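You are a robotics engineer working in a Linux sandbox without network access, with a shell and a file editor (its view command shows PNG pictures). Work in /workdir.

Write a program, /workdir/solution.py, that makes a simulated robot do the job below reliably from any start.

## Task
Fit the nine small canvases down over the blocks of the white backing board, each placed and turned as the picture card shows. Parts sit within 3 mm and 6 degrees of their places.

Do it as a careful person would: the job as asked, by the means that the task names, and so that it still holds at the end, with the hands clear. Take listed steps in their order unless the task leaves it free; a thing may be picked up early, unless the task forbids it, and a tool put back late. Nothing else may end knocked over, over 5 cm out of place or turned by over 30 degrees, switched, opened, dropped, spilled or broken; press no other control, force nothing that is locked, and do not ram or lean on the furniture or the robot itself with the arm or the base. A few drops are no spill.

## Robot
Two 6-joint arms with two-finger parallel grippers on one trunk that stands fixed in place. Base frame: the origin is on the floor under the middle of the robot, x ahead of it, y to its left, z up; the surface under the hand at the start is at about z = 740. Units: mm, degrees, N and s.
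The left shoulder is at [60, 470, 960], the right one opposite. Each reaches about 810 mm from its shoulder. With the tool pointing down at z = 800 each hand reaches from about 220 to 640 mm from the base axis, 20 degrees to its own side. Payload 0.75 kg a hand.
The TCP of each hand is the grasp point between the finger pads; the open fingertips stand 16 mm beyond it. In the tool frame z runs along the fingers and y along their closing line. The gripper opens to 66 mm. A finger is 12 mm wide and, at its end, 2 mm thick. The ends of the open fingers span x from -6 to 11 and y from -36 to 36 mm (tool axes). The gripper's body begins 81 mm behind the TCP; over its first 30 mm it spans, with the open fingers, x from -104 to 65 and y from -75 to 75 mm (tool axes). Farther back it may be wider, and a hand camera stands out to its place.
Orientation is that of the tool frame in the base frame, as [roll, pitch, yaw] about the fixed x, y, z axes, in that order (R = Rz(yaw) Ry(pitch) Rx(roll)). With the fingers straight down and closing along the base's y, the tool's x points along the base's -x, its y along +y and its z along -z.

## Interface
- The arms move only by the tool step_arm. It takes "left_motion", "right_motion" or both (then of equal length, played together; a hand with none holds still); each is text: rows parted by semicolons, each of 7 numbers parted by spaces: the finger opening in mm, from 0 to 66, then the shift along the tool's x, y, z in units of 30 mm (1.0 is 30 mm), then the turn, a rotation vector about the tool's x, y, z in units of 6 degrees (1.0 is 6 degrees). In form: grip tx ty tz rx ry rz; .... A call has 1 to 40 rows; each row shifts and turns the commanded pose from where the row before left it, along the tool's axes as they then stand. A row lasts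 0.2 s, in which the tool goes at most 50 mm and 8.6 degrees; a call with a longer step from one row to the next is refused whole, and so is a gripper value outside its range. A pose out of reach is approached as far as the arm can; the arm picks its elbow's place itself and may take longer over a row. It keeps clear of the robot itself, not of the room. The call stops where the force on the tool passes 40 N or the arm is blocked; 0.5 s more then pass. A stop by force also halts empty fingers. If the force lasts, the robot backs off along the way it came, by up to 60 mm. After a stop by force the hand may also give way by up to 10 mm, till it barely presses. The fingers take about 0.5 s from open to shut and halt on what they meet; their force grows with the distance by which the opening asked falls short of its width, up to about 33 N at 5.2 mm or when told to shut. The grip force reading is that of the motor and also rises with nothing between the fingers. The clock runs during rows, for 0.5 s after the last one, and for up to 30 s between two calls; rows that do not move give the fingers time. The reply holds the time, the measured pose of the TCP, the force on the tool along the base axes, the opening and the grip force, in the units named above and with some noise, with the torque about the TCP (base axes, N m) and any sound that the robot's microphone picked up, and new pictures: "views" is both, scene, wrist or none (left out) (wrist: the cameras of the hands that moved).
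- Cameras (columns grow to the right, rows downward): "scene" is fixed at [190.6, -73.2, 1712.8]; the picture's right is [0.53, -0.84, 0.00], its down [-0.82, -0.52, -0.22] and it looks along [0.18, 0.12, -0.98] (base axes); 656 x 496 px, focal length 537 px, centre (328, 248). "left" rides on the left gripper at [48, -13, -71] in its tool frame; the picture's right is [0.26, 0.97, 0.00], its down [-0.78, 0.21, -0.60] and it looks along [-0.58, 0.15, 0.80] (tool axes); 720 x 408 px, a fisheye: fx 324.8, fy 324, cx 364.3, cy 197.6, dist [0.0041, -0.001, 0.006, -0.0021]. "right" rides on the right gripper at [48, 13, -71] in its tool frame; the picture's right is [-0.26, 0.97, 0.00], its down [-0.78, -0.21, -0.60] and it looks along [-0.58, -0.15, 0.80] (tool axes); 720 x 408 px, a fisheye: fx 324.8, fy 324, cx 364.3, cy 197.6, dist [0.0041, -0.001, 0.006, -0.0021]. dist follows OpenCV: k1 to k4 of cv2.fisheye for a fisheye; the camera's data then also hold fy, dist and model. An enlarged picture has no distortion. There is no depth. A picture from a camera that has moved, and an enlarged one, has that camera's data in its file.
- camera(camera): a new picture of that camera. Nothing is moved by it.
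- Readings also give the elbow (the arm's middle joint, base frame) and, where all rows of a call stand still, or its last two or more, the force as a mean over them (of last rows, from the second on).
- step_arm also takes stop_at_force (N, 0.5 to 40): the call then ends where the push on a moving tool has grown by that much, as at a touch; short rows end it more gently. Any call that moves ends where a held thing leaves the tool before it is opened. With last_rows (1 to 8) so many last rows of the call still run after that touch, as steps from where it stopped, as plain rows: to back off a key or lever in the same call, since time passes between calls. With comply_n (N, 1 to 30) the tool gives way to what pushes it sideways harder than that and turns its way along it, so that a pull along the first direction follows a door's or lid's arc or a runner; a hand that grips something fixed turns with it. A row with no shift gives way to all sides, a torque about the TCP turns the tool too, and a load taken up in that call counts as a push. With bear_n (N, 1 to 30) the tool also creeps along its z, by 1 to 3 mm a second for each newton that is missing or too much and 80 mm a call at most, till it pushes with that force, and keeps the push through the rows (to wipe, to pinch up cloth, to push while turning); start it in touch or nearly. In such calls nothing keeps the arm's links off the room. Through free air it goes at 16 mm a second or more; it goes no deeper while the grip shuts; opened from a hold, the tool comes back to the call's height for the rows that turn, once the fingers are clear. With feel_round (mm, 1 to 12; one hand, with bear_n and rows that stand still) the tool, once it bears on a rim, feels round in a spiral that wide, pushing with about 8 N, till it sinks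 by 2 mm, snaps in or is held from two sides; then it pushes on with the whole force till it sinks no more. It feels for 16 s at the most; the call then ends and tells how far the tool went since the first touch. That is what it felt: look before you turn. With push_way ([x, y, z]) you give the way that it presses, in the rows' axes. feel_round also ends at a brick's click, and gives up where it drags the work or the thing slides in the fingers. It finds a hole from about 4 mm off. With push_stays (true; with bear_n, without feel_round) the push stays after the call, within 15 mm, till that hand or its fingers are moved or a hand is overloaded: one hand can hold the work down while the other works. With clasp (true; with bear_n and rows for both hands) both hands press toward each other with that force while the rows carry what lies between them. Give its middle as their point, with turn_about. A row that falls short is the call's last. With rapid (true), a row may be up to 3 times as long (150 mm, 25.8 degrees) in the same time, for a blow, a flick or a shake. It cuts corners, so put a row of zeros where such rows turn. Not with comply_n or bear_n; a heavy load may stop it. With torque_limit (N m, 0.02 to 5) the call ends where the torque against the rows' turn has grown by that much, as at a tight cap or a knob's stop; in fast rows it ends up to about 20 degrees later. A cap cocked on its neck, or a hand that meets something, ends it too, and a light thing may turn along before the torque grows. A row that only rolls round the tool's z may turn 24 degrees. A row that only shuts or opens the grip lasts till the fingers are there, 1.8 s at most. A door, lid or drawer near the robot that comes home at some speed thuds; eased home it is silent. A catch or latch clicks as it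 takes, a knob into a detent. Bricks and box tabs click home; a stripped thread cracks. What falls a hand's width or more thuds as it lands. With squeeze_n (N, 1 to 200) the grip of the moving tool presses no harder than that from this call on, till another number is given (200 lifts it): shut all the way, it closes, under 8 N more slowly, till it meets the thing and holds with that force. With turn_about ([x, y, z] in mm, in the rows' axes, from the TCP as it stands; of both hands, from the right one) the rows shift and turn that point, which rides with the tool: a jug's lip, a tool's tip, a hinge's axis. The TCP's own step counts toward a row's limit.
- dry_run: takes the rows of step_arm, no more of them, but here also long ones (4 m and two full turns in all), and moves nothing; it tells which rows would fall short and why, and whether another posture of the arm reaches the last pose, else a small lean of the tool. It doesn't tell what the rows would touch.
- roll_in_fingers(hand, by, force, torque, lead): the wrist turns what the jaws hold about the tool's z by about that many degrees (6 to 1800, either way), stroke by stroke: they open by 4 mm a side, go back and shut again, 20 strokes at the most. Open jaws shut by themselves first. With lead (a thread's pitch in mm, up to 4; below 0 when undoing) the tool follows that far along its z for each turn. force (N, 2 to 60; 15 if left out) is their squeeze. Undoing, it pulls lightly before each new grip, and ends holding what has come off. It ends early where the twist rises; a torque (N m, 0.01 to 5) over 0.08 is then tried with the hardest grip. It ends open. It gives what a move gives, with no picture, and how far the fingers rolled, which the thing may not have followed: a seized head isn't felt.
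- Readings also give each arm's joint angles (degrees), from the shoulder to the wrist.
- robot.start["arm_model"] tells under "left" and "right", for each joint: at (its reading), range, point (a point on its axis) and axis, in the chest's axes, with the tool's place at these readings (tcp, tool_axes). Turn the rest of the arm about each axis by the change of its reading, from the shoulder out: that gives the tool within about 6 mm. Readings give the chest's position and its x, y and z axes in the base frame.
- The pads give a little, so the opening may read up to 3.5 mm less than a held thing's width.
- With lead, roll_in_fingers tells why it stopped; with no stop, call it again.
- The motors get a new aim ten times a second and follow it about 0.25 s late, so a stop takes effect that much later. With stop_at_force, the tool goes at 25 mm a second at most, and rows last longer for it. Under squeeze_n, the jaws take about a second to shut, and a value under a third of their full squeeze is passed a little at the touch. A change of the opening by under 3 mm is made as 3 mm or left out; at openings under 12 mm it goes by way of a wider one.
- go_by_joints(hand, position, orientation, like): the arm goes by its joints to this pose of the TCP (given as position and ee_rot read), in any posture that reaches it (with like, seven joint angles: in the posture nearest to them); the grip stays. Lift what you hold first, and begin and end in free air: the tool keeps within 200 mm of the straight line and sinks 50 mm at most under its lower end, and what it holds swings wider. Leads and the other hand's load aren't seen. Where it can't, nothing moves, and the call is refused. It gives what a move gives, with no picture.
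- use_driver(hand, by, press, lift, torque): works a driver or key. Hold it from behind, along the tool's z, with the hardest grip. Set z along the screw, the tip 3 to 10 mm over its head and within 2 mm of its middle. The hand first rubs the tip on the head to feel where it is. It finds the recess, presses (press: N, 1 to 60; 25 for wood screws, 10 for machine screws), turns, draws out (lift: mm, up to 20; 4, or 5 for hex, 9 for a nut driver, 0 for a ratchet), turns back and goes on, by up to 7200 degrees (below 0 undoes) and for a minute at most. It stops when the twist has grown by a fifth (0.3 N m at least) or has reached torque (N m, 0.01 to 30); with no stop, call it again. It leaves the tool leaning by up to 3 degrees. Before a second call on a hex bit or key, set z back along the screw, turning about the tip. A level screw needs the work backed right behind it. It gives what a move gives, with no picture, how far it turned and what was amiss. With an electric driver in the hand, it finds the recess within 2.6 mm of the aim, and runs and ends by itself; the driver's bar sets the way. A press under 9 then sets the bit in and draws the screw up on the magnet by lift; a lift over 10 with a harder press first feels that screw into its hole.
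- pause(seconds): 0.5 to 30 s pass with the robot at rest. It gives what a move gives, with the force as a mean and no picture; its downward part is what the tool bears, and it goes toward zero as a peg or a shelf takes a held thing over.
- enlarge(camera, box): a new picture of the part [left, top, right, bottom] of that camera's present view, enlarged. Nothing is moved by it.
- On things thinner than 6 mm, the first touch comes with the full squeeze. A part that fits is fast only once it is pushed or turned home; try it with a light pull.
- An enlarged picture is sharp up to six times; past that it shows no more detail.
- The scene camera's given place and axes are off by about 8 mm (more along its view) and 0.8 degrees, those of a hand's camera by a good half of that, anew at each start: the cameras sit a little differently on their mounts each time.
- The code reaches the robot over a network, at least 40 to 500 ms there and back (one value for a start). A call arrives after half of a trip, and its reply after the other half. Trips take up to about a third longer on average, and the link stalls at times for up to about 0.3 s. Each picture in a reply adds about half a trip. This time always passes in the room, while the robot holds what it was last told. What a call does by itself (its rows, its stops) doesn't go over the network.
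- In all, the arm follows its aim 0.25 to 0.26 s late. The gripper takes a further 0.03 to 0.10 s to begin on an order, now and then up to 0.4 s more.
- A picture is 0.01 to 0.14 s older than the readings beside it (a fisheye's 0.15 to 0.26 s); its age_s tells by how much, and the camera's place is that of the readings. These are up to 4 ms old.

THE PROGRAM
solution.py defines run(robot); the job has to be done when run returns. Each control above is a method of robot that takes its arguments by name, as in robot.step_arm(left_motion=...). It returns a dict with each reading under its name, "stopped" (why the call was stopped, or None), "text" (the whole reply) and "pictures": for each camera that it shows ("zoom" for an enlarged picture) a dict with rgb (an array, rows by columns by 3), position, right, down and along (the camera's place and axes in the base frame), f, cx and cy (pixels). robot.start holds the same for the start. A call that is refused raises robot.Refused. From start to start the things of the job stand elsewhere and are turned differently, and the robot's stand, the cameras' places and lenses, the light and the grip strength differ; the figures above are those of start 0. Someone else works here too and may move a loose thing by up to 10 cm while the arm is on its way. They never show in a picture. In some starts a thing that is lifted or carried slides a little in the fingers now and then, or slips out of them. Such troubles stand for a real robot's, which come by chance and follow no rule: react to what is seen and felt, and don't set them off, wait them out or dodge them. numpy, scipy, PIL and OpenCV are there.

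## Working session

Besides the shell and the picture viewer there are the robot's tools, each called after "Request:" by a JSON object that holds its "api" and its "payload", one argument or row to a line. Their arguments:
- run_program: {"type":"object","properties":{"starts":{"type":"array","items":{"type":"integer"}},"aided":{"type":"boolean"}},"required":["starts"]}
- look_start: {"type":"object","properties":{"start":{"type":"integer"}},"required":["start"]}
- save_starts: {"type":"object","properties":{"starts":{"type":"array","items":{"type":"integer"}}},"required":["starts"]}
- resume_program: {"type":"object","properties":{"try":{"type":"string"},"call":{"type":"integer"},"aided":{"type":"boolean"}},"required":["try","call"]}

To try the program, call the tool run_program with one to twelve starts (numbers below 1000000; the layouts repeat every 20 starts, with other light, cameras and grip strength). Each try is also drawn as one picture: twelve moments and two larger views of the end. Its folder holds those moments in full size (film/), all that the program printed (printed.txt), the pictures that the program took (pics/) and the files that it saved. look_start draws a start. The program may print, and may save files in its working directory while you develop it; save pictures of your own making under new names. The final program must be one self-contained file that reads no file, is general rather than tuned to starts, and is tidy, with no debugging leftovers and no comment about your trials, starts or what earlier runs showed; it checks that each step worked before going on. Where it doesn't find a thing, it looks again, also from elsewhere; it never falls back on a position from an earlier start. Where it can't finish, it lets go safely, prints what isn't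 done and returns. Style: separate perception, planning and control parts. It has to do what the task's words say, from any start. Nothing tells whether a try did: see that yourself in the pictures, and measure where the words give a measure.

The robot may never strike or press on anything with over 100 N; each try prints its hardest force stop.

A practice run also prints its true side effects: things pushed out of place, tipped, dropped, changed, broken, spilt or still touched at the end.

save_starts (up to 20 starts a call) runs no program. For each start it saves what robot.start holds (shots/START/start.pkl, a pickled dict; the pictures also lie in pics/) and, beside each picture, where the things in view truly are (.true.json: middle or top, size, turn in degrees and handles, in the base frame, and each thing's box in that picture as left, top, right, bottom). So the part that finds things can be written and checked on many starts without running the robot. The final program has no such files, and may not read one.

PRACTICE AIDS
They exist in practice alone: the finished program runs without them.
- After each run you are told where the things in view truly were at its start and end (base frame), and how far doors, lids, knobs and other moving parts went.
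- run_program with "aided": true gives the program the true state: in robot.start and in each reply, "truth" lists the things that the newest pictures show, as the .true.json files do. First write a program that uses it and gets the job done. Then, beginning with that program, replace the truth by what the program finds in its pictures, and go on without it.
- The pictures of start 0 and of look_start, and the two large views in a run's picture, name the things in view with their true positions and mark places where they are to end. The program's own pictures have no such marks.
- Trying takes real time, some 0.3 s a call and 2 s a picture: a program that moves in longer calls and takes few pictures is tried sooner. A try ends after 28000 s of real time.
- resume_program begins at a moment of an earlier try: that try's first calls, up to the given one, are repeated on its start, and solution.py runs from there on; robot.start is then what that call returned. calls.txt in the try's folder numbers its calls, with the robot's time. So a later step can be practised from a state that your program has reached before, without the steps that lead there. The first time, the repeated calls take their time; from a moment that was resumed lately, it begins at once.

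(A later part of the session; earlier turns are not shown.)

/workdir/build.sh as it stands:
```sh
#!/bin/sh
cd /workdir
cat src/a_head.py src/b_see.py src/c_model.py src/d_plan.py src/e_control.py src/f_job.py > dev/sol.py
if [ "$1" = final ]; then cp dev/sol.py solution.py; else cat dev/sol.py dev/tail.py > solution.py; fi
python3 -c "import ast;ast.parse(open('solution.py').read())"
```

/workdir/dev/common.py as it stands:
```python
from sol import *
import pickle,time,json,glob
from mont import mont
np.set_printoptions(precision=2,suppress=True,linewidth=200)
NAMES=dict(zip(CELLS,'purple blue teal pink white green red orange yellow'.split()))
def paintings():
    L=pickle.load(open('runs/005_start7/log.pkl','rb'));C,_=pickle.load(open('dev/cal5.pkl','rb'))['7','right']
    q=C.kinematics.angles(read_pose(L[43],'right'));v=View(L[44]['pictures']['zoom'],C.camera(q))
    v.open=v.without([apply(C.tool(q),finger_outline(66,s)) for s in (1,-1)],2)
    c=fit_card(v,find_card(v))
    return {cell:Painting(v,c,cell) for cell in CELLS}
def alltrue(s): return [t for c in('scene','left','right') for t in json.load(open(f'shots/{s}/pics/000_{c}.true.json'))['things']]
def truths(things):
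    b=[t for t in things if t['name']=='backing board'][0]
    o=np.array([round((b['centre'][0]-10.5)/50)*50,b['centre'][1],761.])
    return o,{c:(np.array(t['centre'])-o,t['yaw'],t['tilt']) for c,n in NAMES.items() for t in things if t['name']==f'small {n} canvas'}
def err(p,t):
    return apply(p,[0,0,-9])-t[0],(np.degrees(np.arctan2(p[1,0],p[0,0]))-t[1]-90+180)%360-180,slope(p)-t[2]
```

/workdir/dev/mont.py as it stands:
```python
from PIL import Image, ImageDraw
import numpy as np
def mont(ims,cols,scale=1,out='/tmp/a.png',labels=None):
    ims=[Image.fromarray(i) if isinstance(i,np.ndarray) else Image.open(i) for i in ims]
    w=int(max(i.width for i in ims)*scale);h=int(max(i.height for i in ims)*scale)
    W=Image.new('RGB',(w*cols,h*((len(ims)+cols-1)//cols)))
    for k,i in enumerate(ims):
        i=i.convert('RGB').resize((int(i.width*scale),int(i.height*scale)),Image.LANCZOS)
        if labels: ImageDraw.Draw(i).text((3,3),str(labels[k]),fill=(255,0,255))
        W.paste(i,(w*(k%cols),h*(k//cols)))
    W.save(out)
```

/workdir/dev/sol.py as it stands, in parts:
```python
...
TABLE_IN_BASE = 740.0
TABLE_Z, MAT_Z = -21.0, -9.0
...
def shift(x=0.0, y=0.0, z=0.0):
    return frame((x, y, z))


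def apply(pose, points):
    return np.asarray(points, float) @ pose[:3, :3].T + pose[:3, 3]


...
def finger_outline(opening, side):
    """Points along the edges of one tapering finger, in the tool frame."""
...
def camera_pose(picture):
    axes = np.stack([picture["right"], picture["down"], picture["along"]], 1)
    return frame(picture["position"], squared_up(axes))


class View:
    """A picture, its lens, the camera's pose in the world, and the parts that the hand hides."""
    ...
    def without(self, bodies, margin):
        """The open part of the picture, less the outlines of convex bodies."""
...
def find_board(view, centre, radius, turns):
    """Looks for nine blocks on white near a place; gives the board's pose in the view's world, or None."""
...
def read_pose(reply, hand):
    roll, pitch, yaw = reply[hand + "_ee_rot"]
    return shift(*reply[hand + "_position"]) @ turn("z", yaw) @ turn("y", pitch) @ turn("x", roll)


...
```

Request:
{"api": "run_program", "payload": {
  "starts": [6,4,13]
}}

```text
start 6: the program crashed; ended at 147 s after 65 calls; force stops 0; side effects: none; picture: runs/011_start6/film.png
truly, at the start (base frame, mm): small purple canvas middle [486.0, -264.0, 761.0], turned -63.0 degrees; small blue canvas middle [372.0, 252.0, 761.0], turned 99.0 degrees; small teal canvas middle [527.0, 286.0, 761.0], turned -57.0 degrees; small pink canvas middle [398.0, -219.0, 761.0], turned -29.0 degrees; small white canvas middle [600.0, 255.0, 761.0], turned 0.0 degrees; small green canvas middle [400.0, 172.0, 761.0], turned 3.0 degrees; small red canvas middle [524.0, -182.0, 761.0], turned 110.0 degrees; small orange canvas middle [629.0, -223.0, 761.0], turned -88.0 degrees; small yellow canvas middle [675.0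, 280.0, 757.0], turned 51.0 degrees; thin pin middle [386.0, 385.0, 774.0], turned 90.0 degrees; thick pin middle [424.0, 386.0, 774.0], turned 90.0 degrees; backing board middle [510.0, 0.0, 762.0], turned -90.0 degrees; thick pin middle [465.0, 386.0, 774.0], turned 90.0 degrees; blue lesson board middle [500.0, 0.0, 749.0], turned -90.0 degrees; thick pin middle [385.0, 424.0, 774.0], turned 90.0 degrees; thin pin middle [466.0, 425.0, 774.0], turned 90.0 degrees
truly, at the end (base frame, mm): small purple canvas middle [486.0, -264.0, 761.0], turned -63.0 degrees; small blue canvas middle [372.0, 252.0, 761.0], turned 99.0 degrees; small teal canvas middle [527.0, 286.0, 761.0], turned -57.0 degrees; small pink canvas middle [398.0, -219.0, 761.0], turned -29.0 degrees; small white canvas middle [600.0, 255.0, 761.0], turned 0.0 degrees; small green canvas middle [400.0, 172.0, 761.0], turned 3.0 degrees; small red canvas middle [524.0, -182.0, 761.0], turned 110.0 degrees; small orange canvas middle [629.0, -223.0, 761.0], turned -88.0 degrees; small yellow canvas middle [675.0, 280.0, 757.0], turned 51.0 degrees; thin pin middle [386.0, 385.0, 774.0], turned 90.0 degrees; backing board middle [510.0, 0.0, 762.0], turned -90.0 degrees; thick pin middle [385.0, 424.0, 774.0], turned 90.0 degrees; blue lesson board middle [500.0, 0.0, 749.0], turned -90.0 degrees; folded paint shirt middle [480.0, -434.0, 771.0], turned -89.0 degrees; folded paint shirt middle [490.0, -430.0, 750.0], turned -91.0 degrees; thick pin middle [424.0, 386.0, 774.0], turned 90.0 degrees
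Traceback (most recent call last):
  File "solution.py", line 1619, in run
    _run(_Proxy(robot))
    ~~~~^^^^^^^^^^^^^^^
  File "solution.py", line 1531, in run
    job.work()
    ~~~~~~~~^^
  File "solution.py", line 1506, in work
    if not self.step():
           ~~~~~~~~~^^
  File "solution.py", line 1598, in _logged_step
    try: return _step(s)
                ~~~~~^^^
  File "solution.py", line 1482, in step
    return self.next_canvas()
           ~~~~~~~~~~~~~~~~^^
  File "solution.py", line 1494, in next_canvas
    self.pick(move[0])
    ~~~~~~~~~^^^^^^^^^
  File "solution.py", line 1565, in g
    state = before(s, *a, **k) if before else None
            ~~~~~~^^^^^^^^^^^^
  File "solution.py", line 1572, in <lambda>
    _wrap(Job, 'pick', before=lambda s, h: log('PICK', h.arm.hand, _NAMES[h.cell], _brief(s.table.canvases[h.cell]), _grasp(h.grasp), 't', _calls[-1][2]['time']))
                                                                                                                                           ~~~~~~~~~~~~~^^^^^^^^
KeyError: 'time'

start 4: the program crashed; ended at 82 s after 38 calls; force stops 0; side effects: none; picture: runs/011_start4/film.png
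truly, at the start (base frame, mm): small purple canvas middle [424.0, -275.0, 761.0], turned 84.0 degrees; small blue canvas middle [374.0, 304.0, 760.0], turned -115.0 degrees; small teal canvas middle [506.0, 316.0, 757.0], turned 101.0 degrees; small pink canvas middle [400.0, -172.0, 761.0], turned -93.0 degrees; small white canvas middle [629.0, 232.0, 761.0], turned -121.0 degrees; small green canvas middle [423.0, 163.0, 761.0], turned -22.0 degrees; small red canvas middle [482.0, -180.0, 761.0], turned -86.0 degrees; small orange canvas middle [557.0, -162.0, 761.0], turned 95.0 degrees; small yellow canvas middle [559.0, 151.0, 761.0], turned 90.0 degrees; thin pin middle [386.0, 385.0, 774.0], turned 90.0 degrees; thick pin middle [424.0, 385.0, 774.0], turned 90.0 degrees; thick pin middle [465.0, 386.0, 774.0], turned 90.0 degrees; thick pin middle [385.0, 424.0, 774.0], turned 90.0 degrees; thin pin middle [466.0, 425.0, 774.0], turned 90.0 degrees; guide peg middle [424.0, 425.0, 765.0], turned 90.0 degrees; pin block middle [445.0, 405.0, 753.0], turned -90.0 degrees
truly, at the end (base frame, mm): small purple canvas middle [424.0, -275.0, 761.0], turned 84.0 degrees; small blue canvas middle [374.0, 304.0, 760.0], turned -115.0 degrees; small teal canvas middle [506.0, 316.0, 757.0], turned 101.0 degrees; small pink canvas middle [400.0, -172.0, 761.0], turned -93.0 degrees; small white canvas middle [629.0, 232.0, 761.0], turned -121.0 degrees; small green canvas middle [423.0, 163.0, 761.0], turned -22.0 degrees; small red canvas middle [482.0, -180.0, 761.0], turned -86.0 degrees; small orange canvas middle [557.0, -162.0, 761.0], turned 95.0 degrees; small yellow canvas middle [559.0, 151.0, 761.0], turned 90.0 degrees; thin pin middle [386.0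, 385.0, 774.0], turned 90.0 degrees; thick pin middle [385.0, 424.0, 774.0], turned 90.0 degrees; thick pin middle [424.0, 385.0, 774.0], turned 90.0 degrees; guide peg middle [424.0, 425.0, 765.0], turned 90.0 degrees; thin pin middle [466.0, 425.0, 774.0], turned 90.0 degrees; thick pin middle [465.0, 386.0, 774.0], turned 90.0 degrees; pin block middle [445.0, 405.0, 753.0], turned -90.0 degrees
Traceback (most recent call last):
  File "solution.py", line 1619, in run
    _run(_Proxy(robot))
    ~~~~^^^^^^^^^^^^^^^
  File "solution.py", line 1531, in run
    job.work()
    ~~~~~~~~^^
  File "solution.py", line 1506, in work
    if not self.step():
           ~~~~~~~~~^^
  File "solution.py", line 1598, in _logged_step
    try: return _step(s)
                ~~~~~^^^
  File "solution.py", line 1482, in step
    return self.next_canvas()
           ~~~~~~~~~~~~~~~~^^
  File "solution.py", line 1494, in next_canvas
    self.pick(move[0])
    ~~~~~~~~~^^^^^^^^^
  File "solution.py", line 1565, in g
    state = before(s, *a, **k) if before else None
            ~~~~~~^^^^^^^^^^^^
  File "solution.py", line 1572, in <lambda>
    _wrap(Job, 'pick', before=lambda s, h: log('PICK', h.arm.hand, _NAMES[h.cell], _brief(s.table.canvases[h.cell]), _grasp(h.grasp), 't', _calls[-1][2]['time']))
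                                                                                                                                           ~~~~~~~~~~~~~^^^^^^^^
KeyError: 'time'

start 13: the program crashed; ended at 77 s after 38 calls; force stops 0; side effects: none; picture: runs/011_start13/film.png
truly, at the start (base frame, mm): small purple canvas middle [564.0, -311.0, 761.0], turned 154.0 degrees; small blue canvas middle [626.0, 115.0, 761.0], turned 112.0 degrees; small teal canvas middle [635.0, 198.0, 761.0], turned -136.0 degrees; small pink canvas middle [469.0, -272.0, 761.0], turned -113.0 degrees; small white canvas middle [502.0, 73.0, 761.0], turned -78.0 degrees; small green canvas middle [365.0, 67.0, 761.0], turned 150.0 degrees; small red canvas middle [380.0, -302.0, 761.0], turned 53.0 degrees; small orange canvas middle [658.0, -329.0, 761.0], turned -134.0 degrees; small yellow canvas middle [513.0, 192.0, 761.0], turned -102.0 degrees; thin pin middle [386.0, 285.0, 774.0], turned 90.0 degrees; thick pin middle [424.0, 285.0, 774.0], turned 90.0 degrees; thick pin middle [465.0, 286.0, 774.0], turned 90.0 degrees; thick pin middle [385.0, 324.0, 774.0], turned 90.0 degrees; thin pin middle [466.0, 325.0, 774.0], turned 90.0 degrees; guide peg middle [424.0, 325.0, 765.0], turned 90.0 degrees; pin block middle [445.0, 305.0, 753.0], turned -90.0 degrees
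truly, at the end (base frame, mm): small purple canvas middle [564.0, -311.0, 761.0], turned 154.0 degrees; small blue canvas middle [626.0, 115.0, 761.0], turned 112.0 degrees; small teal canvas middle [635.0, 198.0, 761.0], turned -136.0 degrees; small pink canvas middle [469.0, -272.0, 761.0], turned -113.0 degrees; small white canvas middle [502.0, 73.0, 761.0], turned -78.0 degrees; small green canvas middle [365.0, 67.0, 761.0], turned 150.0 degrees; small red canvas middle [380.0, -302.0, 761.0], turned 53.0 degrees; small orange canvas middle [658.0, -329.0, 761.0], turned -134.0 degrees; small yellow canvas middle [513.0, 192.0, 761.0], turned -102.0 degrees; thick pin middle [385.0, 324.0, 774.0], turned 90.0 degrees; thin pin middle [386.0, 285.0, 774.0], turned 90.0 degrees; guide peg middle [424.0, 325.0, 765.0], turned 90.0 degrees; thick pin middle [424.0, 285.0, 774.0], turned 90.0 degrees; comb handle middle [382.0, 580.0, 772.0], turned -90.0 degrees; thin pin middle [466.0, 325.0, 774.0], turned 90.0 degrees; thick pin middle [465.0, 286.0, 774.0], turned 90.0 degrees
Traceback (most recent call last):
  File "solution.py", line 1619, in run
    _run(_Proxy(robot))
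    ~~~~^^^^^^^^^^^^^^^
  File "solution.py", line 1531, in run
    job.work()
    ~~~~~~~~^^
  File "solution.py", line 1506, in work
    if not self.step():
           ~~~~~~~~~^^
  File "solution.py", line 1598, in _logged_step
    try: return _step(s)
                ~~~~~^^^
  File "solution.py", line 1482, in step
    return self.next_canvas()
           ~~~~~~~~~~~~~~~~^^
  File "solution.py", line 1494, in next_canvas
    self.pick(move[0])
    ~~~~~~~~~^^^^^^^^^
  File "solution.py", line 1565, in g
    state = before(s, *a, **k) if before else None
            ~~~~~~^^^^^^^^^^^^
  File "solution.py", line 1572, in <lambda>
    _wrap(Job, 'pick', before=lambda s, h: log('PICK', h.arm.hand, _NAMES[h.cell], _brief(s.table.canvases[h.cell]), _grasp(h.grasp), 't', _calls[-1][2]['time']))
                                                                                                                                           ~~~~~~~~~~~~~^^^^^^^^
KeyError: 'time'
```

```bash
ls /workdir/runs
```

```text
002_start7
003_start0
004_start0
005_start0
005_start10
005_start7
006_start10
007_start0
008_start0
009_start0
010_start0
011_start13
011_start4
011_start6
```

```bash
cd /workdir && sed -i "s/'t', _calls\[-1\]\[2\]\['time'\]/'t', max(a.reply['time'] for a in s.arms)/" dev/tail.py && ./build.sh && for s in 6 4 13; do grep -v '^ \|^Trace\|^KeyE\|^$' runs/011_start$s/log.txt | cut -c1-260; ls -la --time-style=full-iso runs/011_start$s/{solution.py,log.txt} | cut -c30-; done
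```

```text
[7] BOARD [492.   0. 761.] yaw 0.0 slope 0.0
[9]   board 503 surprise [-6.4 -1.1 -6.5]
[11]   board 455 surprise [ 0.6 -0.1  0.4]
[13]   board 405 surprise [-5.  -0.5 -0.9]
[15]   board 356 surprise [-0.  -0.   0.3]
[18]   board 437 surprise [ 0.1  0.6 -0.4]
[20]   board 379 surprise [-0.8  0.3 -0.2]
[20] CAL left [-0.3  0.   0.   1.  -1.5 -0.4] [3.5 0.1 5.2] [0.4 0.6 1.6]
[23]   board 518 surprise [-11.8   0.4   0.7]
[25]   board 431 surprise [ 0.8 -1.   0. ]
[27]   board 403 surprise [-0.9  0.5  0.1]
[29]   board 372 surprise [-0.4 -0.  -0. ]
[31]   board 432 surprise [ 0.7 -0.5  0.2]
[33]   board 397 surprise [ 0.1 -0.3 -0.1]
[33] CAL right [ 0.2  0.  -0.3 -0.3 -0.5 -1.4] [-1.3 -0.9 -2.2] [0.5 0.4 1.1]
[37] CARD [262.6 -76.5 105.2] [-86.6  -4.8  49.7] ring [6.6 0.  0.  0. ]
[37] SEARCH ['purple', 'blue', 'teal', 'pink', 'white', 'green', 'red', 'orange', 'yellow']
[46]   board 436 surprise [0.5 0.4 0.3]
[46]   FOUND blue [-128.   250.9   10.3] yaw -170.5 slope 0.3
[46]   FOUND green [-100.2  171.4   10. ] yaw 93.0 slope 0.5
[46]   FOUND red [  26.  -185.5    6.7] yaw -159.5 slope 0.3
[48]   board 330 surprise [ 0.2 -0.4  0.7]
[50]   board 87 surprise [-0.3 -0.1  0.1]
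[52]   board 112 surprise [-0.1 -0.6 -0. ]
[52]   LOST teal [ 48.6 334.6  16.2] yaw 33.4 slope 2.4
[54]   board 296 surprise [-0.2 -0.1  0.4]
[56]   LOST white [122.3 297.9  18.9] yaw 90.5 slope 2.3
[56]   LOST yellow [204.4 327.4  13.5] yaw 140.3 slope 14.1
[56]   FOUND teal [ 27.  285.9   9.3] yaw 33.2 slope 0.3
[58]   FOUND white [ 99.  254.6   9.4] yaw 90.0 slope 0.2
[61]   board 413 surprise [0.  0.5 0.2]
[61]   FOUND pink [-102.3 -218.5    9.8] yaw 61.2 slope 0.0
[63]   board 290 surprise [0.2 0.3 0.5]
[63]   saw red [  24.5 -182.     8.6] yaw -159.9 slope 0.1 moved 4.2 0.5 match 0.89
[65]   board 89 surprise [-0.1  0.3 -0.4]
[65]   saw purple [ -14.3 -263.8   10.3] yaw 27.3 slope 1.0 moved 25.2 2.2 match 0.97
[65]   FOUND orange [ 128.9 -223.     9.2] yaw 2.1 slope 0.4
[65]  found {'pur': [-14, -264, 10], 'blu': [-128, 252, 10], 'gre': [-99, 172, 10], 'red': [24, -182, 10], 'tea': [27, 286, 8], 'yel': [178, 279, 4], 'whi': [99, 255, 9], 'pin': [-102, -219, 11], 'ora': [129, -223, 9]}
[65] TROUBLE Traceback (most recent call last):
[65] Traceback (most recent call last):
[65] cpu 49
3 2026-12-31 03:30:30.877941196 +0000 runs/011_start6/log.txt
2 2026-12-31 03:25:36.096506506 +0000 runs/011_start6/solution.py
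[4] BOARD [504.   6. 761.] yaw 0.0 slope 0.0
[6]   board 495 surprise [ 4.5  1.2 -1. ]
[8]   board 440 surprise [-1.5  0.3 -0.1]
[10]   board 406 surprise [ 0.3  0.5 -0.9]
[12]   board 381 surprise [ 0.7  0.  -0. ]
[15]   board 443 surprise [ 0.4  0.5 -0.4]
[17]   board 397 surprise [ 0.7 -0.2  0.5]
[17] CAL left [-0.4 -0.2  0.3  2.  -0.7  1.3] [-3.1  0.6  1.2] [0.4 0.4 1.2]
[20]   board 460 surprise [-1.7  4.7  4.5]
[22]   board 436 surprise [ 0.5 -0.6  0.2]
[24]   board 408 surprise [ 5.9 -5.6  0.6]
[26]   board 404 surprise [-0.2  0.3  0. ]
[28]   board 443 surprise [ 0.4 -1.6  0.3]
[30]   board 410 surprise [-0.1  0.2  0.2]
[30] CAL right [-0.4 -0.2  0.   2.5  0.4 -2.2] [ 2.5 -2.5 -2.4] [0.5 0.4 1.1]
[34] CARD [269.7 -58.6 106.7] [-86.8   0.3  49.7] ring [8.3 0.  0.  0. ]
[34] SEARCH ['purple', 'blue', 'teal', 'pink', 'white', 'green', 'red', 'orange', 'yellow']
[38]  found {'blu': [-126, 307, 10], 'tea': [5, 317, 7], 'whi': [128, 231, 12], 'gre': [-78, 162, 12], 'yel': [58, 151, 12], 'pur': [-76, -274, 12], 'pin': [-100, -171, 11], 'red': [-19, -179, 13], 'ora': [56, -161, 12]}
[38] TROUBLE Traceback (most recent call last):
[38] Traceback (most recent call last):
[38] cpu 8
7 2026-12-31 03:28:10.553936068 +0000 runs/011_start4/log.txt
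2 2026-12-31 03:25:35.666464531 +0000 runs/011_start4/solution.py
[4] BOARD [ 501. -102.  761.] yaw 0.0 slope 0.0
[6]   board 451 surprise [-8.  -2.7 -0.4]
[8]   board 414 surprise [-0.2  0.4 -0.6]
[10]   board 444 surprise [  0.  -10.    5.6]
[12]   board 395 surprise [-0.4 -0.4  0.3]
[15]   board 441 surprise [1.6 0.5 0. ]
[17]   board 387 surprise [-0.4  0.1 -0.3]
[17] CAL left [-0.4  0.1 -0.6  0.5 -1.3 -2.1] [-0.3 -7.  -5.3] [0.5 0.6 1.3]
[20]   board 474 surprise [ 0.7 -6.3 -2. ]
[22]   board 444 surprise [ 1.   0.6 -0.4]
[24]   board 413 surprise [1.5 3.  0.5]
[26]   board 416 surprise [-1.1  0.5 -0.1]
[28]   board 449 surprise [-0.3 -0.  -0.3]
[30]   board 399 surprise [ 0.1 -0.   0.4]
[30] CAL right [ 0.1 -0.  -0.1 -0.1  0.4 -1.2] [-3.5 -1.6  2.2] [0.5 0.3 1. ]
[34] CARD [281.8  26.9 106. ] [-86.5   6.   49.8] ring [7.7 0.  0.  0. ]
[34] SEARCH ['purple', 'blue', 'teal', 'pink', 'white', 'green', 'red', 'orange', 'yellow']
[38]  found {'blu': [126, 214, 11], 'tea': [135, 298, 11], 'whi': [2, 172, 11], 'gre': [-135, 165, 14], 'yel': [13, 291, 11], 'pur': [64, -211, 10], 'pin': [-31, -172, 11], 'red': [-120, -202, 10], 'ora': [158, -229, 9]}
[38] TROUBLE Traceback (most recent call last):
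[38] Traceback (most recent call last):
[38] cpu 8
7 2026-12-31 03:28:06.017935902 +0000 runs/011_start13/log.txt
2 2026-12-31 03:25:35.851868350 +0000 runs/011_start13/solution.py
```

```bash
cd /workdir && ls runs/011_start6/pics | grep png | head -8; python3 -c "
import sys;sys.path.insert(0,'dev')
from mont import mont
import glob
f=sorted(glob.glob('runs/011_start6/pics/*.png'))
g=[x for x in f if 'scene' in x or 'zoom' in x]
print(g)
mont([g[1],g[2],g[3],g[5]],2,0.9,'/tmp/a.png')"
```

```text
000_left.png
000_right.png
000_scene.png
003_scene.png
005_left.png
007_zoom.png
010_left.png
012_left.png
['runs/011_start6/pics/000_scene.png', 'runs/011_start6/pics/003_scene.png', 'runs/011_start6/pics/007_zoom.png', 'runs/011_start6/pics/041_scene.png', 'runs/011_start6/pics/044_zoom.png', 'runs/011_start6/pics/047_scene.png', 'runs/011_start6/pics/048_zoom.png', 'runs/011_start6/pics/049_zoom.png', 'runs/011_start6/pics/051_zoom.png', 'runs/011_start6/pics/052_zoom.png', 'runs/011_start6/pics/054_zoom.png']
```

View /tmp/a.png

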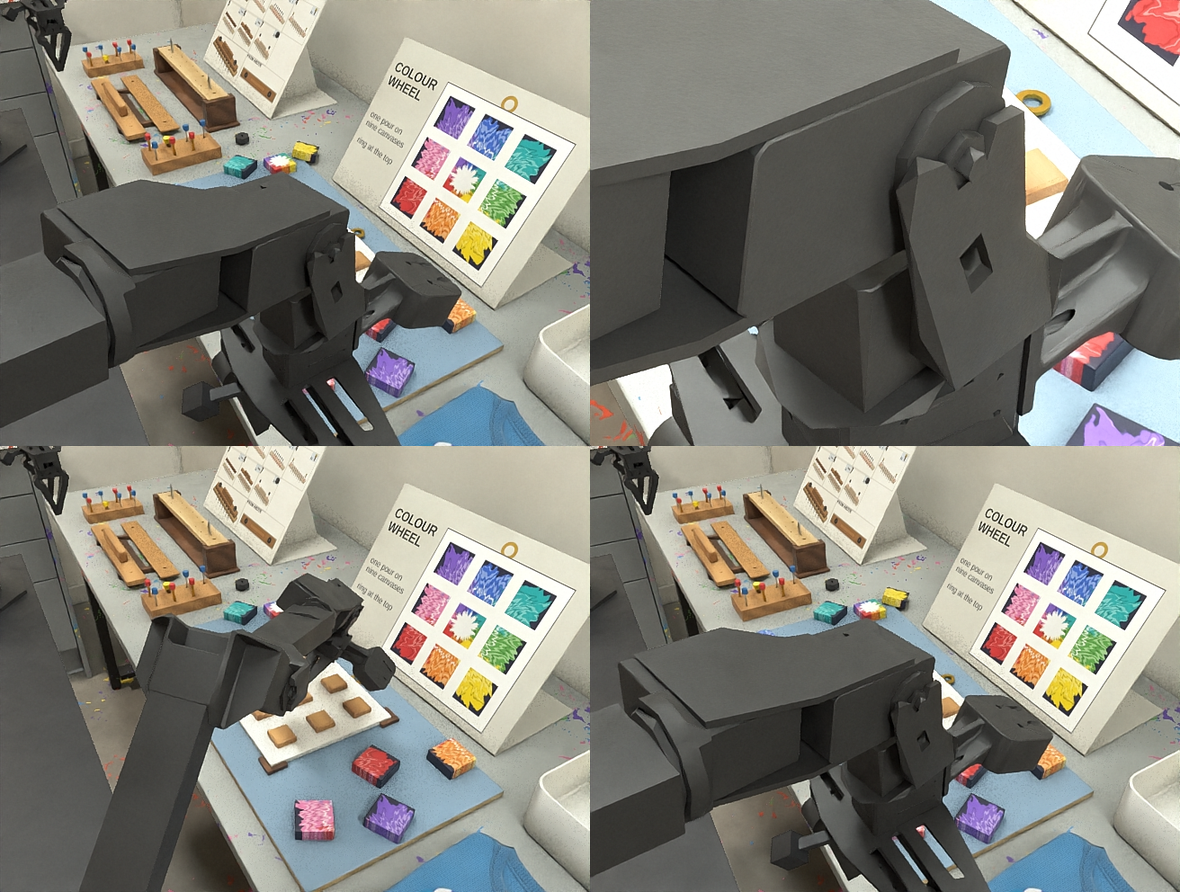

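```bash
cd /workdir && cat > dev/t19.py <<'E'
from common import *
for s in sorted(int(x.split('/')[1]) for x in glob.glob('shots/*')):
    S=pickle.load(open(f'shots/{s}/start.pkl','rb'));p=S['pictures']['scene']
    print(s,np.round(p['position']),np.round(p['along'],2),round(p['f']),p['rgb'].shape[:2],'L',np.round(S['left_position']),'R',np.round(S['right_position']),np.round(S['chest position']))
E
python3 dev/t19.py
```

```text
0 [ 191.  -73. 1713.] [ 0.18  0.12 -0.98] 537 (496, 656) L [ 402.  336. 1005.] R [ 349.  -61. 1004.] [  0.  -0. 960.]
1 [ 143.  -26. 1737.] [ 0.25  0.09 -0.96] 570 (496, 656) L [ 439.  341. 1001.] R [ 338. -105.  989.] [ -0.  -0. 960.]
2 [ 245.  270. 1722.] [ 0.16 -0.34 -0.93] 546 (496, 656) L [328. 133. 988.] R [ 264. -119. 1083.] [ -0.  -0. 960.]
3 [ 222.   98. 1765.] [ 0.21 -0.22 -0.95] 603 (496, 656) L [ 319.  153. 1024.] R [ 369. -198. 1038.] [ -0.  -0. 960.]
4 [ 256.  -30. 1752.] [ 0.26  0.11 -0.96] 636 (496, 656) L [ 356.  220. 1010.] R [ 277.  -85. 1050.] [  0.   0. 960.]
5 [ 272.  290. 1694.] [ 0.16 -0.36 -0.92] 509 (496, 656) L [330. 127. 996.] R [ 378. -179. 1007.] [  0.  -0. 960.]
6 [ 157. -603. 1374.] [ 0.38  0.7  -0.6 ] 619 (496, 656) L [381. 173. 964.] R [ 276.  -88. 1081.] [ -0.  -0. 960.]
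7 [ 240.  767. 1355.] [ 0.09 -0.81 -0.58] 607 (496, 656) L [ 320.  151. 1057.] R [ 340.  -97. 1026.] [  0.  -0. 960.]
8 [ -79.  -92. 2036.] [ 0.32  0.15 -0.94] 681 (496, 656) L [ 411.  389. 1052.] R [354.  -8. 962.] [  0.  -0. 960.]
9 [ 241.  -48. 1724.] [ 0.22  0.01 -0.97] 679 (496, 656) L [ 338.  105. 1029.] R [ 267. -114. 1087.] [ -0.   0. 960.]
10 [ 194. -232. 1707.] [ 0.25  0.24 -0.94] 453 (496, 656) L [ 311.  171. 1071.] R [ 274.  -95. 1073.] [  0.  -0. 960.]
11 [ 316. -103. 1736.] [ 0.23  0.11 -0.97] 677 (496, 656) L [ 300.  188. 1081.] R [ 332. -123. 1013.] [  0.   0. 960.]
12 [ 201.  180. 1738.] [ 0.23 -0.22 -0.95] 589 (496, 656) L [ 335.  116. 1002.] R [ 363. -208. 1022.] [ -0.  -0. 960.]
13 [ 266. -376. 1735.] [ 0.27  0.23 -0.94] 456 (496, 656) L [ 339.  104. 1034.] R [ 266. -114. 1080.] [ -0.  -0. 960.]
14 [ 128.  218. 1730.] [ 0.3  -0.2  -0.93] 559 (496, 656) L [ 400.  319. 1003.] R [ 401. -118.  963.] [ -0.  -0. 960.]
15 [ 224. -157. 1773.] [ 0.15  0.08 -0.99] 443 (496, 656) L [ 322.  149. 1008.] R [ 337. -109.  999.] [  0.   0. 960.]
16 [ 249.   45. 1757.] [ 0.16  0.02 -0.99] 580 (496, 656) L [ 299.  190. 1084.] R [350. -48. 962.] [  0.   0. 960.]
17 [ 258.  -32. 1750.] [ 0.17  0.06 -0.98] 468 (496, 656) L [ 444.  274. 1011.] R [ 333. -119. 1036.] [ -0.  -0. 960.]
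18 [ 213. -365. 1714.] [ 0.22  0.35 -0.91] 533 (496, 656) L [ 333.  124. 1037.] R [ 322. -148. 1062.] [  0.  -0. 960.]
19 [ 256. -253. 1712.] [ 0.25  0.32 -0.92] 578 (496, 656) L [ 312.  169. 1046.] R [ 339. -100. 1031.] [ -0.   0. 960.]
```

Request:
{"api": "save_starts", "payload": {
  "starts": [26,46,66,86,20,40,60,80,21,41,33,53,24,44,37,57]
}}

```text
shots/26: start.pkl, pics/000_scene.true.json, pics/000_right.true.json, pics/000_left.true.json
shots/46: start.pkl, pics/000_scene.true.json, pics/000_right.true.json, pics/000_left.true.json
shots/66: start.pkl, pics/000_scene.true.json, pics/000_right.true.json, pics/000_left.true.json
shots/86: start.pkl, pics/000_scene.true.json, pics/000_right.true.json, pics/000_left.true.json
shots/20: start.pkl, pics/000_scene.true.json, pics/000_right.true.json, pics/000_left.true.json
shots/40: start.pkl, pics/000_scene.true.json, pics/000_right.true.json, pics/000_left.true.json
shots/60: start.pkl, pics/000_scene.true.json, pics/000_right.true.json, pics/000_left.true.json
shots/80: start.pkl, pics/000_scene.true.json, pics/000_right.true.json, pics/000_left.true.json
shots/21: start.pkl, pics/000_scene.true.json, pics/000_right.true.json, pics/000_left.true.json
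shots/41: start.pkl, pics/000_scene.true.json, pics/000_right.true.json, pics/000_left.true.json
shots/33: start.pkl, pics/000_scene.true.json, pics/000_right.true.json, pics/000_left.true.json
shots/53: start.pkl, pics/000_scene.true.json, pics/000_right.true.json, pics/000_left.true.json
shots/24: start.pkl, pics/000_scene.true.json, pics/000_right.true.json, pics/000_left.true.json
shots/44: start.pkl, pics/000_scene.true.json, pics/000_right.true.json, pics/000_left.true.json
shots/37: start.pkl, pics/000_scene.true.json, pics/000_right.true.json, pics/000_left.true.json
shots/57: start.pkl, pics/000_scene.true.json, pics/000_right.true.json, pics/000_left.true.json
```

```bash
cd /workdir && python3 dev/t19.py | tail -16
```

```text
20 [ 211.  -50. 1721.] [ 0.16  0.09 -0.98] 533 (496, 656) L [ 434.  247. 1000.] R [345. -79. 986.] [  0.  -0. 960.]
21 [ 131. -121. 1715.] [ 0.27  0.18 -0.94] 532 (496, 656) L [ 340.  244. 1089.] R [ 280.  -76. 1077.] [  0.   0. 960.]
24 [ 291. -123. 1747.] [ 0.19  0.21 -0.96] 588 (496, 656) L [ 376.  184. 1019.] R [ 280.  -76. 1078.] [  0.  -0. 960.]
26 [ 283. -176. 1708.] [ 0.17  0.2  -0.97] 459 (496, 656) L [ 378.  262. 1020.] R [ 270. -107. 1077.] [  0.   0. 960.]
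33 [ 165.  118. 1747.] [ 0.3  -0.22 -0.93] 601 (496, 656) L [337. 108. 987.] R [ 427. -269.  998.] [ -0.   0. 960.]
37 [ 245. -143. 1731.] [ 0.21  0.15 -0.97] 421 (496, 656) L [ 372.  190. 1030.] R [ 338. -103.  992.] [  0.  -0. 960.]
40 [  58.  -11. 2050.] [ 0.27  0.05 -0.96] 681 (496, 656) L [ 309.  174. 1087.] R [350. -50. 994.] [ -0.  -0. 960.]
41 [ 202. -160. 1724.] [ 0.2   0.22 -0.95] 519 (496, 656) L [ 333.  254. 1090.] R [346. -78. 998.] [  0.   0. 960.]
44 [ 295. -231. 1721.] [ 0.18  0.3  -0.94] 558 (496, 656) L [ 399.  209. 1012.] R [ 335. -116. 1043.] [  0.   0. 960.]
46 [ 306. -260. 1689.] [ 0.17  0.28 -0.94] 464 (496, 656) L [380. 174. 988.] R [ 279.  -77. 1050.] [  0.  -0. 960.]
53 [  20.  305. 1901.] [ 0.37 -0.35 -0.86] 681 (496, 656) L [ 346.  695. 1042.] R [ 306. -178. 1066.] [  0.  -0. 960.]
57 [ 249. -107. 1739.] [ 0.19  0.12 -0.97] 430 (496, 656) L [ 355.  222. 1068.] R [ 338. -104. 1010.] [ -0.  -0. 960.]
60 [  48. -134. 2031.] [ 0.26  0.15 -0.96] 681 (496, 656) L [ 386.  305. 1071.] R [ 345.  -81. 1036.] [  0.  -0. 960.]
66 [ 292.  -80. 1728.] [ 0.24  0.09 -0.97] 681 (496, 656) L [ 322.  149. 1051.] R [ 344.  -82. 1029.] [  0.   0. 960.]
80 [ 219. -115. 1710.] [ 0.19  0.18 -0.96] 451 (496, 656) L [ 357.  219. 1053.] R [ 341.  -95. 1040.] [ -0.  -0. 960.]
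86 [ 274. -207. 1698.] [ 0.26  0.23 -0.94] 560 (496, 656) L [ 307.  177. 1066.] R [ 395. -136.  964.] [  0.  -0. 960.]
```

```bash
cd /workdir && cat > dev/t20.py <<'E'
from common import *
middle, turns = shift(450, 0, TABLE_IN_BASE - TABLE_Z), range(-42, 43, 6)
O={}
for s in sorted(int(x.split('/')[1]) for x in glob.glob('shots/*')):
    S=pickle.load(open(f'shots/{s}/start.pkl','rb'))
    try:o=truths(alltrue(s))[0]
    except IndexError:o={4:[500,0,761],13:[500,-100,761]}.get(s%20,[0,0,0])
    out=[]
    for c in('scene','left','right'):
        p=S['pictures'][c];v=View(p,camera_pose(p))
        if c!='scene': v.open=v.without([apply(read_pose(S,c),finger_outline(66,k)) for k in(1,-1)],2)
        b=find_board(v,middle,330,turns)
        out.append('-' if b is None else f"{(b[:2,3]-o[:2]).round().astype(int)} {np.degrees(np.arctan2(b[1,0],b[0,0])):.0f}")
    print(s,o[:2],out)
E
python3 dev/t20.py
```

```text
0 [400.  50.] ['[-1 13] 0', '[  5 -23] 0', '[  8 -11] 0']
1 [400.  50.] ['[2 1] 0', '[119  19] 0', '[-16  -5] 0']
2 [450. -50.] ['[ -9 -22] 0', '[-78 -16] 0', '[ 0 -1] 0']
3 [450. -50.] ['[9 2] 0', '[-75   1] -6', '[  3 -13] 0']
4 [500, 0] ['[4 6] 0', '-', '[ 28 -15] 0']
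5 [450. -50.] ['[-9 -4] 0', '[-90   8] 0', '[9 2] 0']
6 [500.   0.] ['[13 36] 0', '[-143   -3] 0', '[  1 -12] 0']
7 [400.   0.] ['[20 -6] 0', '[11 23] 6', '[-12  13] -6']
8 [400. 100.] ['[ 2 17] 0', '-', '[ 14 -22] 0']
9 [450. -50.] ['[15  5] 0', '[ 0 14] 0', '[-9 -1] 0']
10 [450.   0.] ['[-12  15] 0', '[ 3 -3] 0', '[-15  12] 0']
11 [500.   0.] ['[4 6] 0', '-', '[ -8 -12] 0']
12 [500.   0.] ['[-2  6] 0', '[ 1 21] 0', '[-137   -6] 0']
13 [500, -100] ['[ 1 -2] 0', '-', '[ 7 -2] 0']
14 [450.  50.] ['[ 0 22] 0', '[-4 -4] -6', '[ -6 -14] 0']
15 [450. -50.] ['[ -3 -10] 0', '[-81  17] 0', '[ 6 -7] 0']
16 [450.  50.] ['[-18   1] 0', '[-9 -5] 0', '[ 6 -8] 0']
17 [0, 0] ['[489 -18] 0', '[498  27] 0', '[488  -7] -6']
18 [400. -50.] ['[  2 -10] 0', '[-7 26] 0', '[  3 -21] -6']
19 [500.   0.] ['[16  6] 0', '-', '[  2 -18] -6']
20 [400.  50.] ['[  8 -11] 0', '[ 68 -23] 0', '[  8 -14] 0']
21 [400.  50.] ['[14  1] 0', '[-4 19] 0', '[-13 -17] 0']
24 [500.   0.] ['[16  3] 0', '[-71  -2] 6', '[19 -9] 0']
26 [0, 0] ['[492  -9] 0', '[417   0] 0', '[501 -15] 0']
33 [ 500. -100.] ['[-8 -2] 0', '-', '[-65   1] 0']
37 [500.   0.] ['[-5  9] 0', '[-65  12] 0', '[-19 -82] -6']
40 [400.  50.] ['[20 -8] 0', '[-16 -20] 0', '[  2 -11] 0']
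41 [400.  50.] ['[-1  4] 0', '[ 2 28] 0', '[-16  -5] 0']
44 [500, 0] ['[-5 15] 0', '[-62  -9] 0', '[ 13 -18] 0']
46 [500.   0.] ['[-2 15] 0', '[-143    6] 0', '[-11  -9] 0']
53 [ 500. -100.] ['[ 7 19] 0', '-', '[ -2 -62] 0']
57 [500.   0.] ['[7 0] 0', '[-128   15] 0', '[-18 -12] -6']
60 [400.  50.] ['[14 22] 0', '[ 68 -14] 0', '[ -1 -14] 0']
66 [500.   0.] ['[-8  6] 0', '[-11   0] 0', '[ -5 -12] 0']
80 [400.  50.] ['[-10  -5] 0', '[ -1 -29] 0', '[  8 -14] 0']
86 [500.   0.] ['[-2 -6] 0', '-', '[ 1 -3] 0']
```

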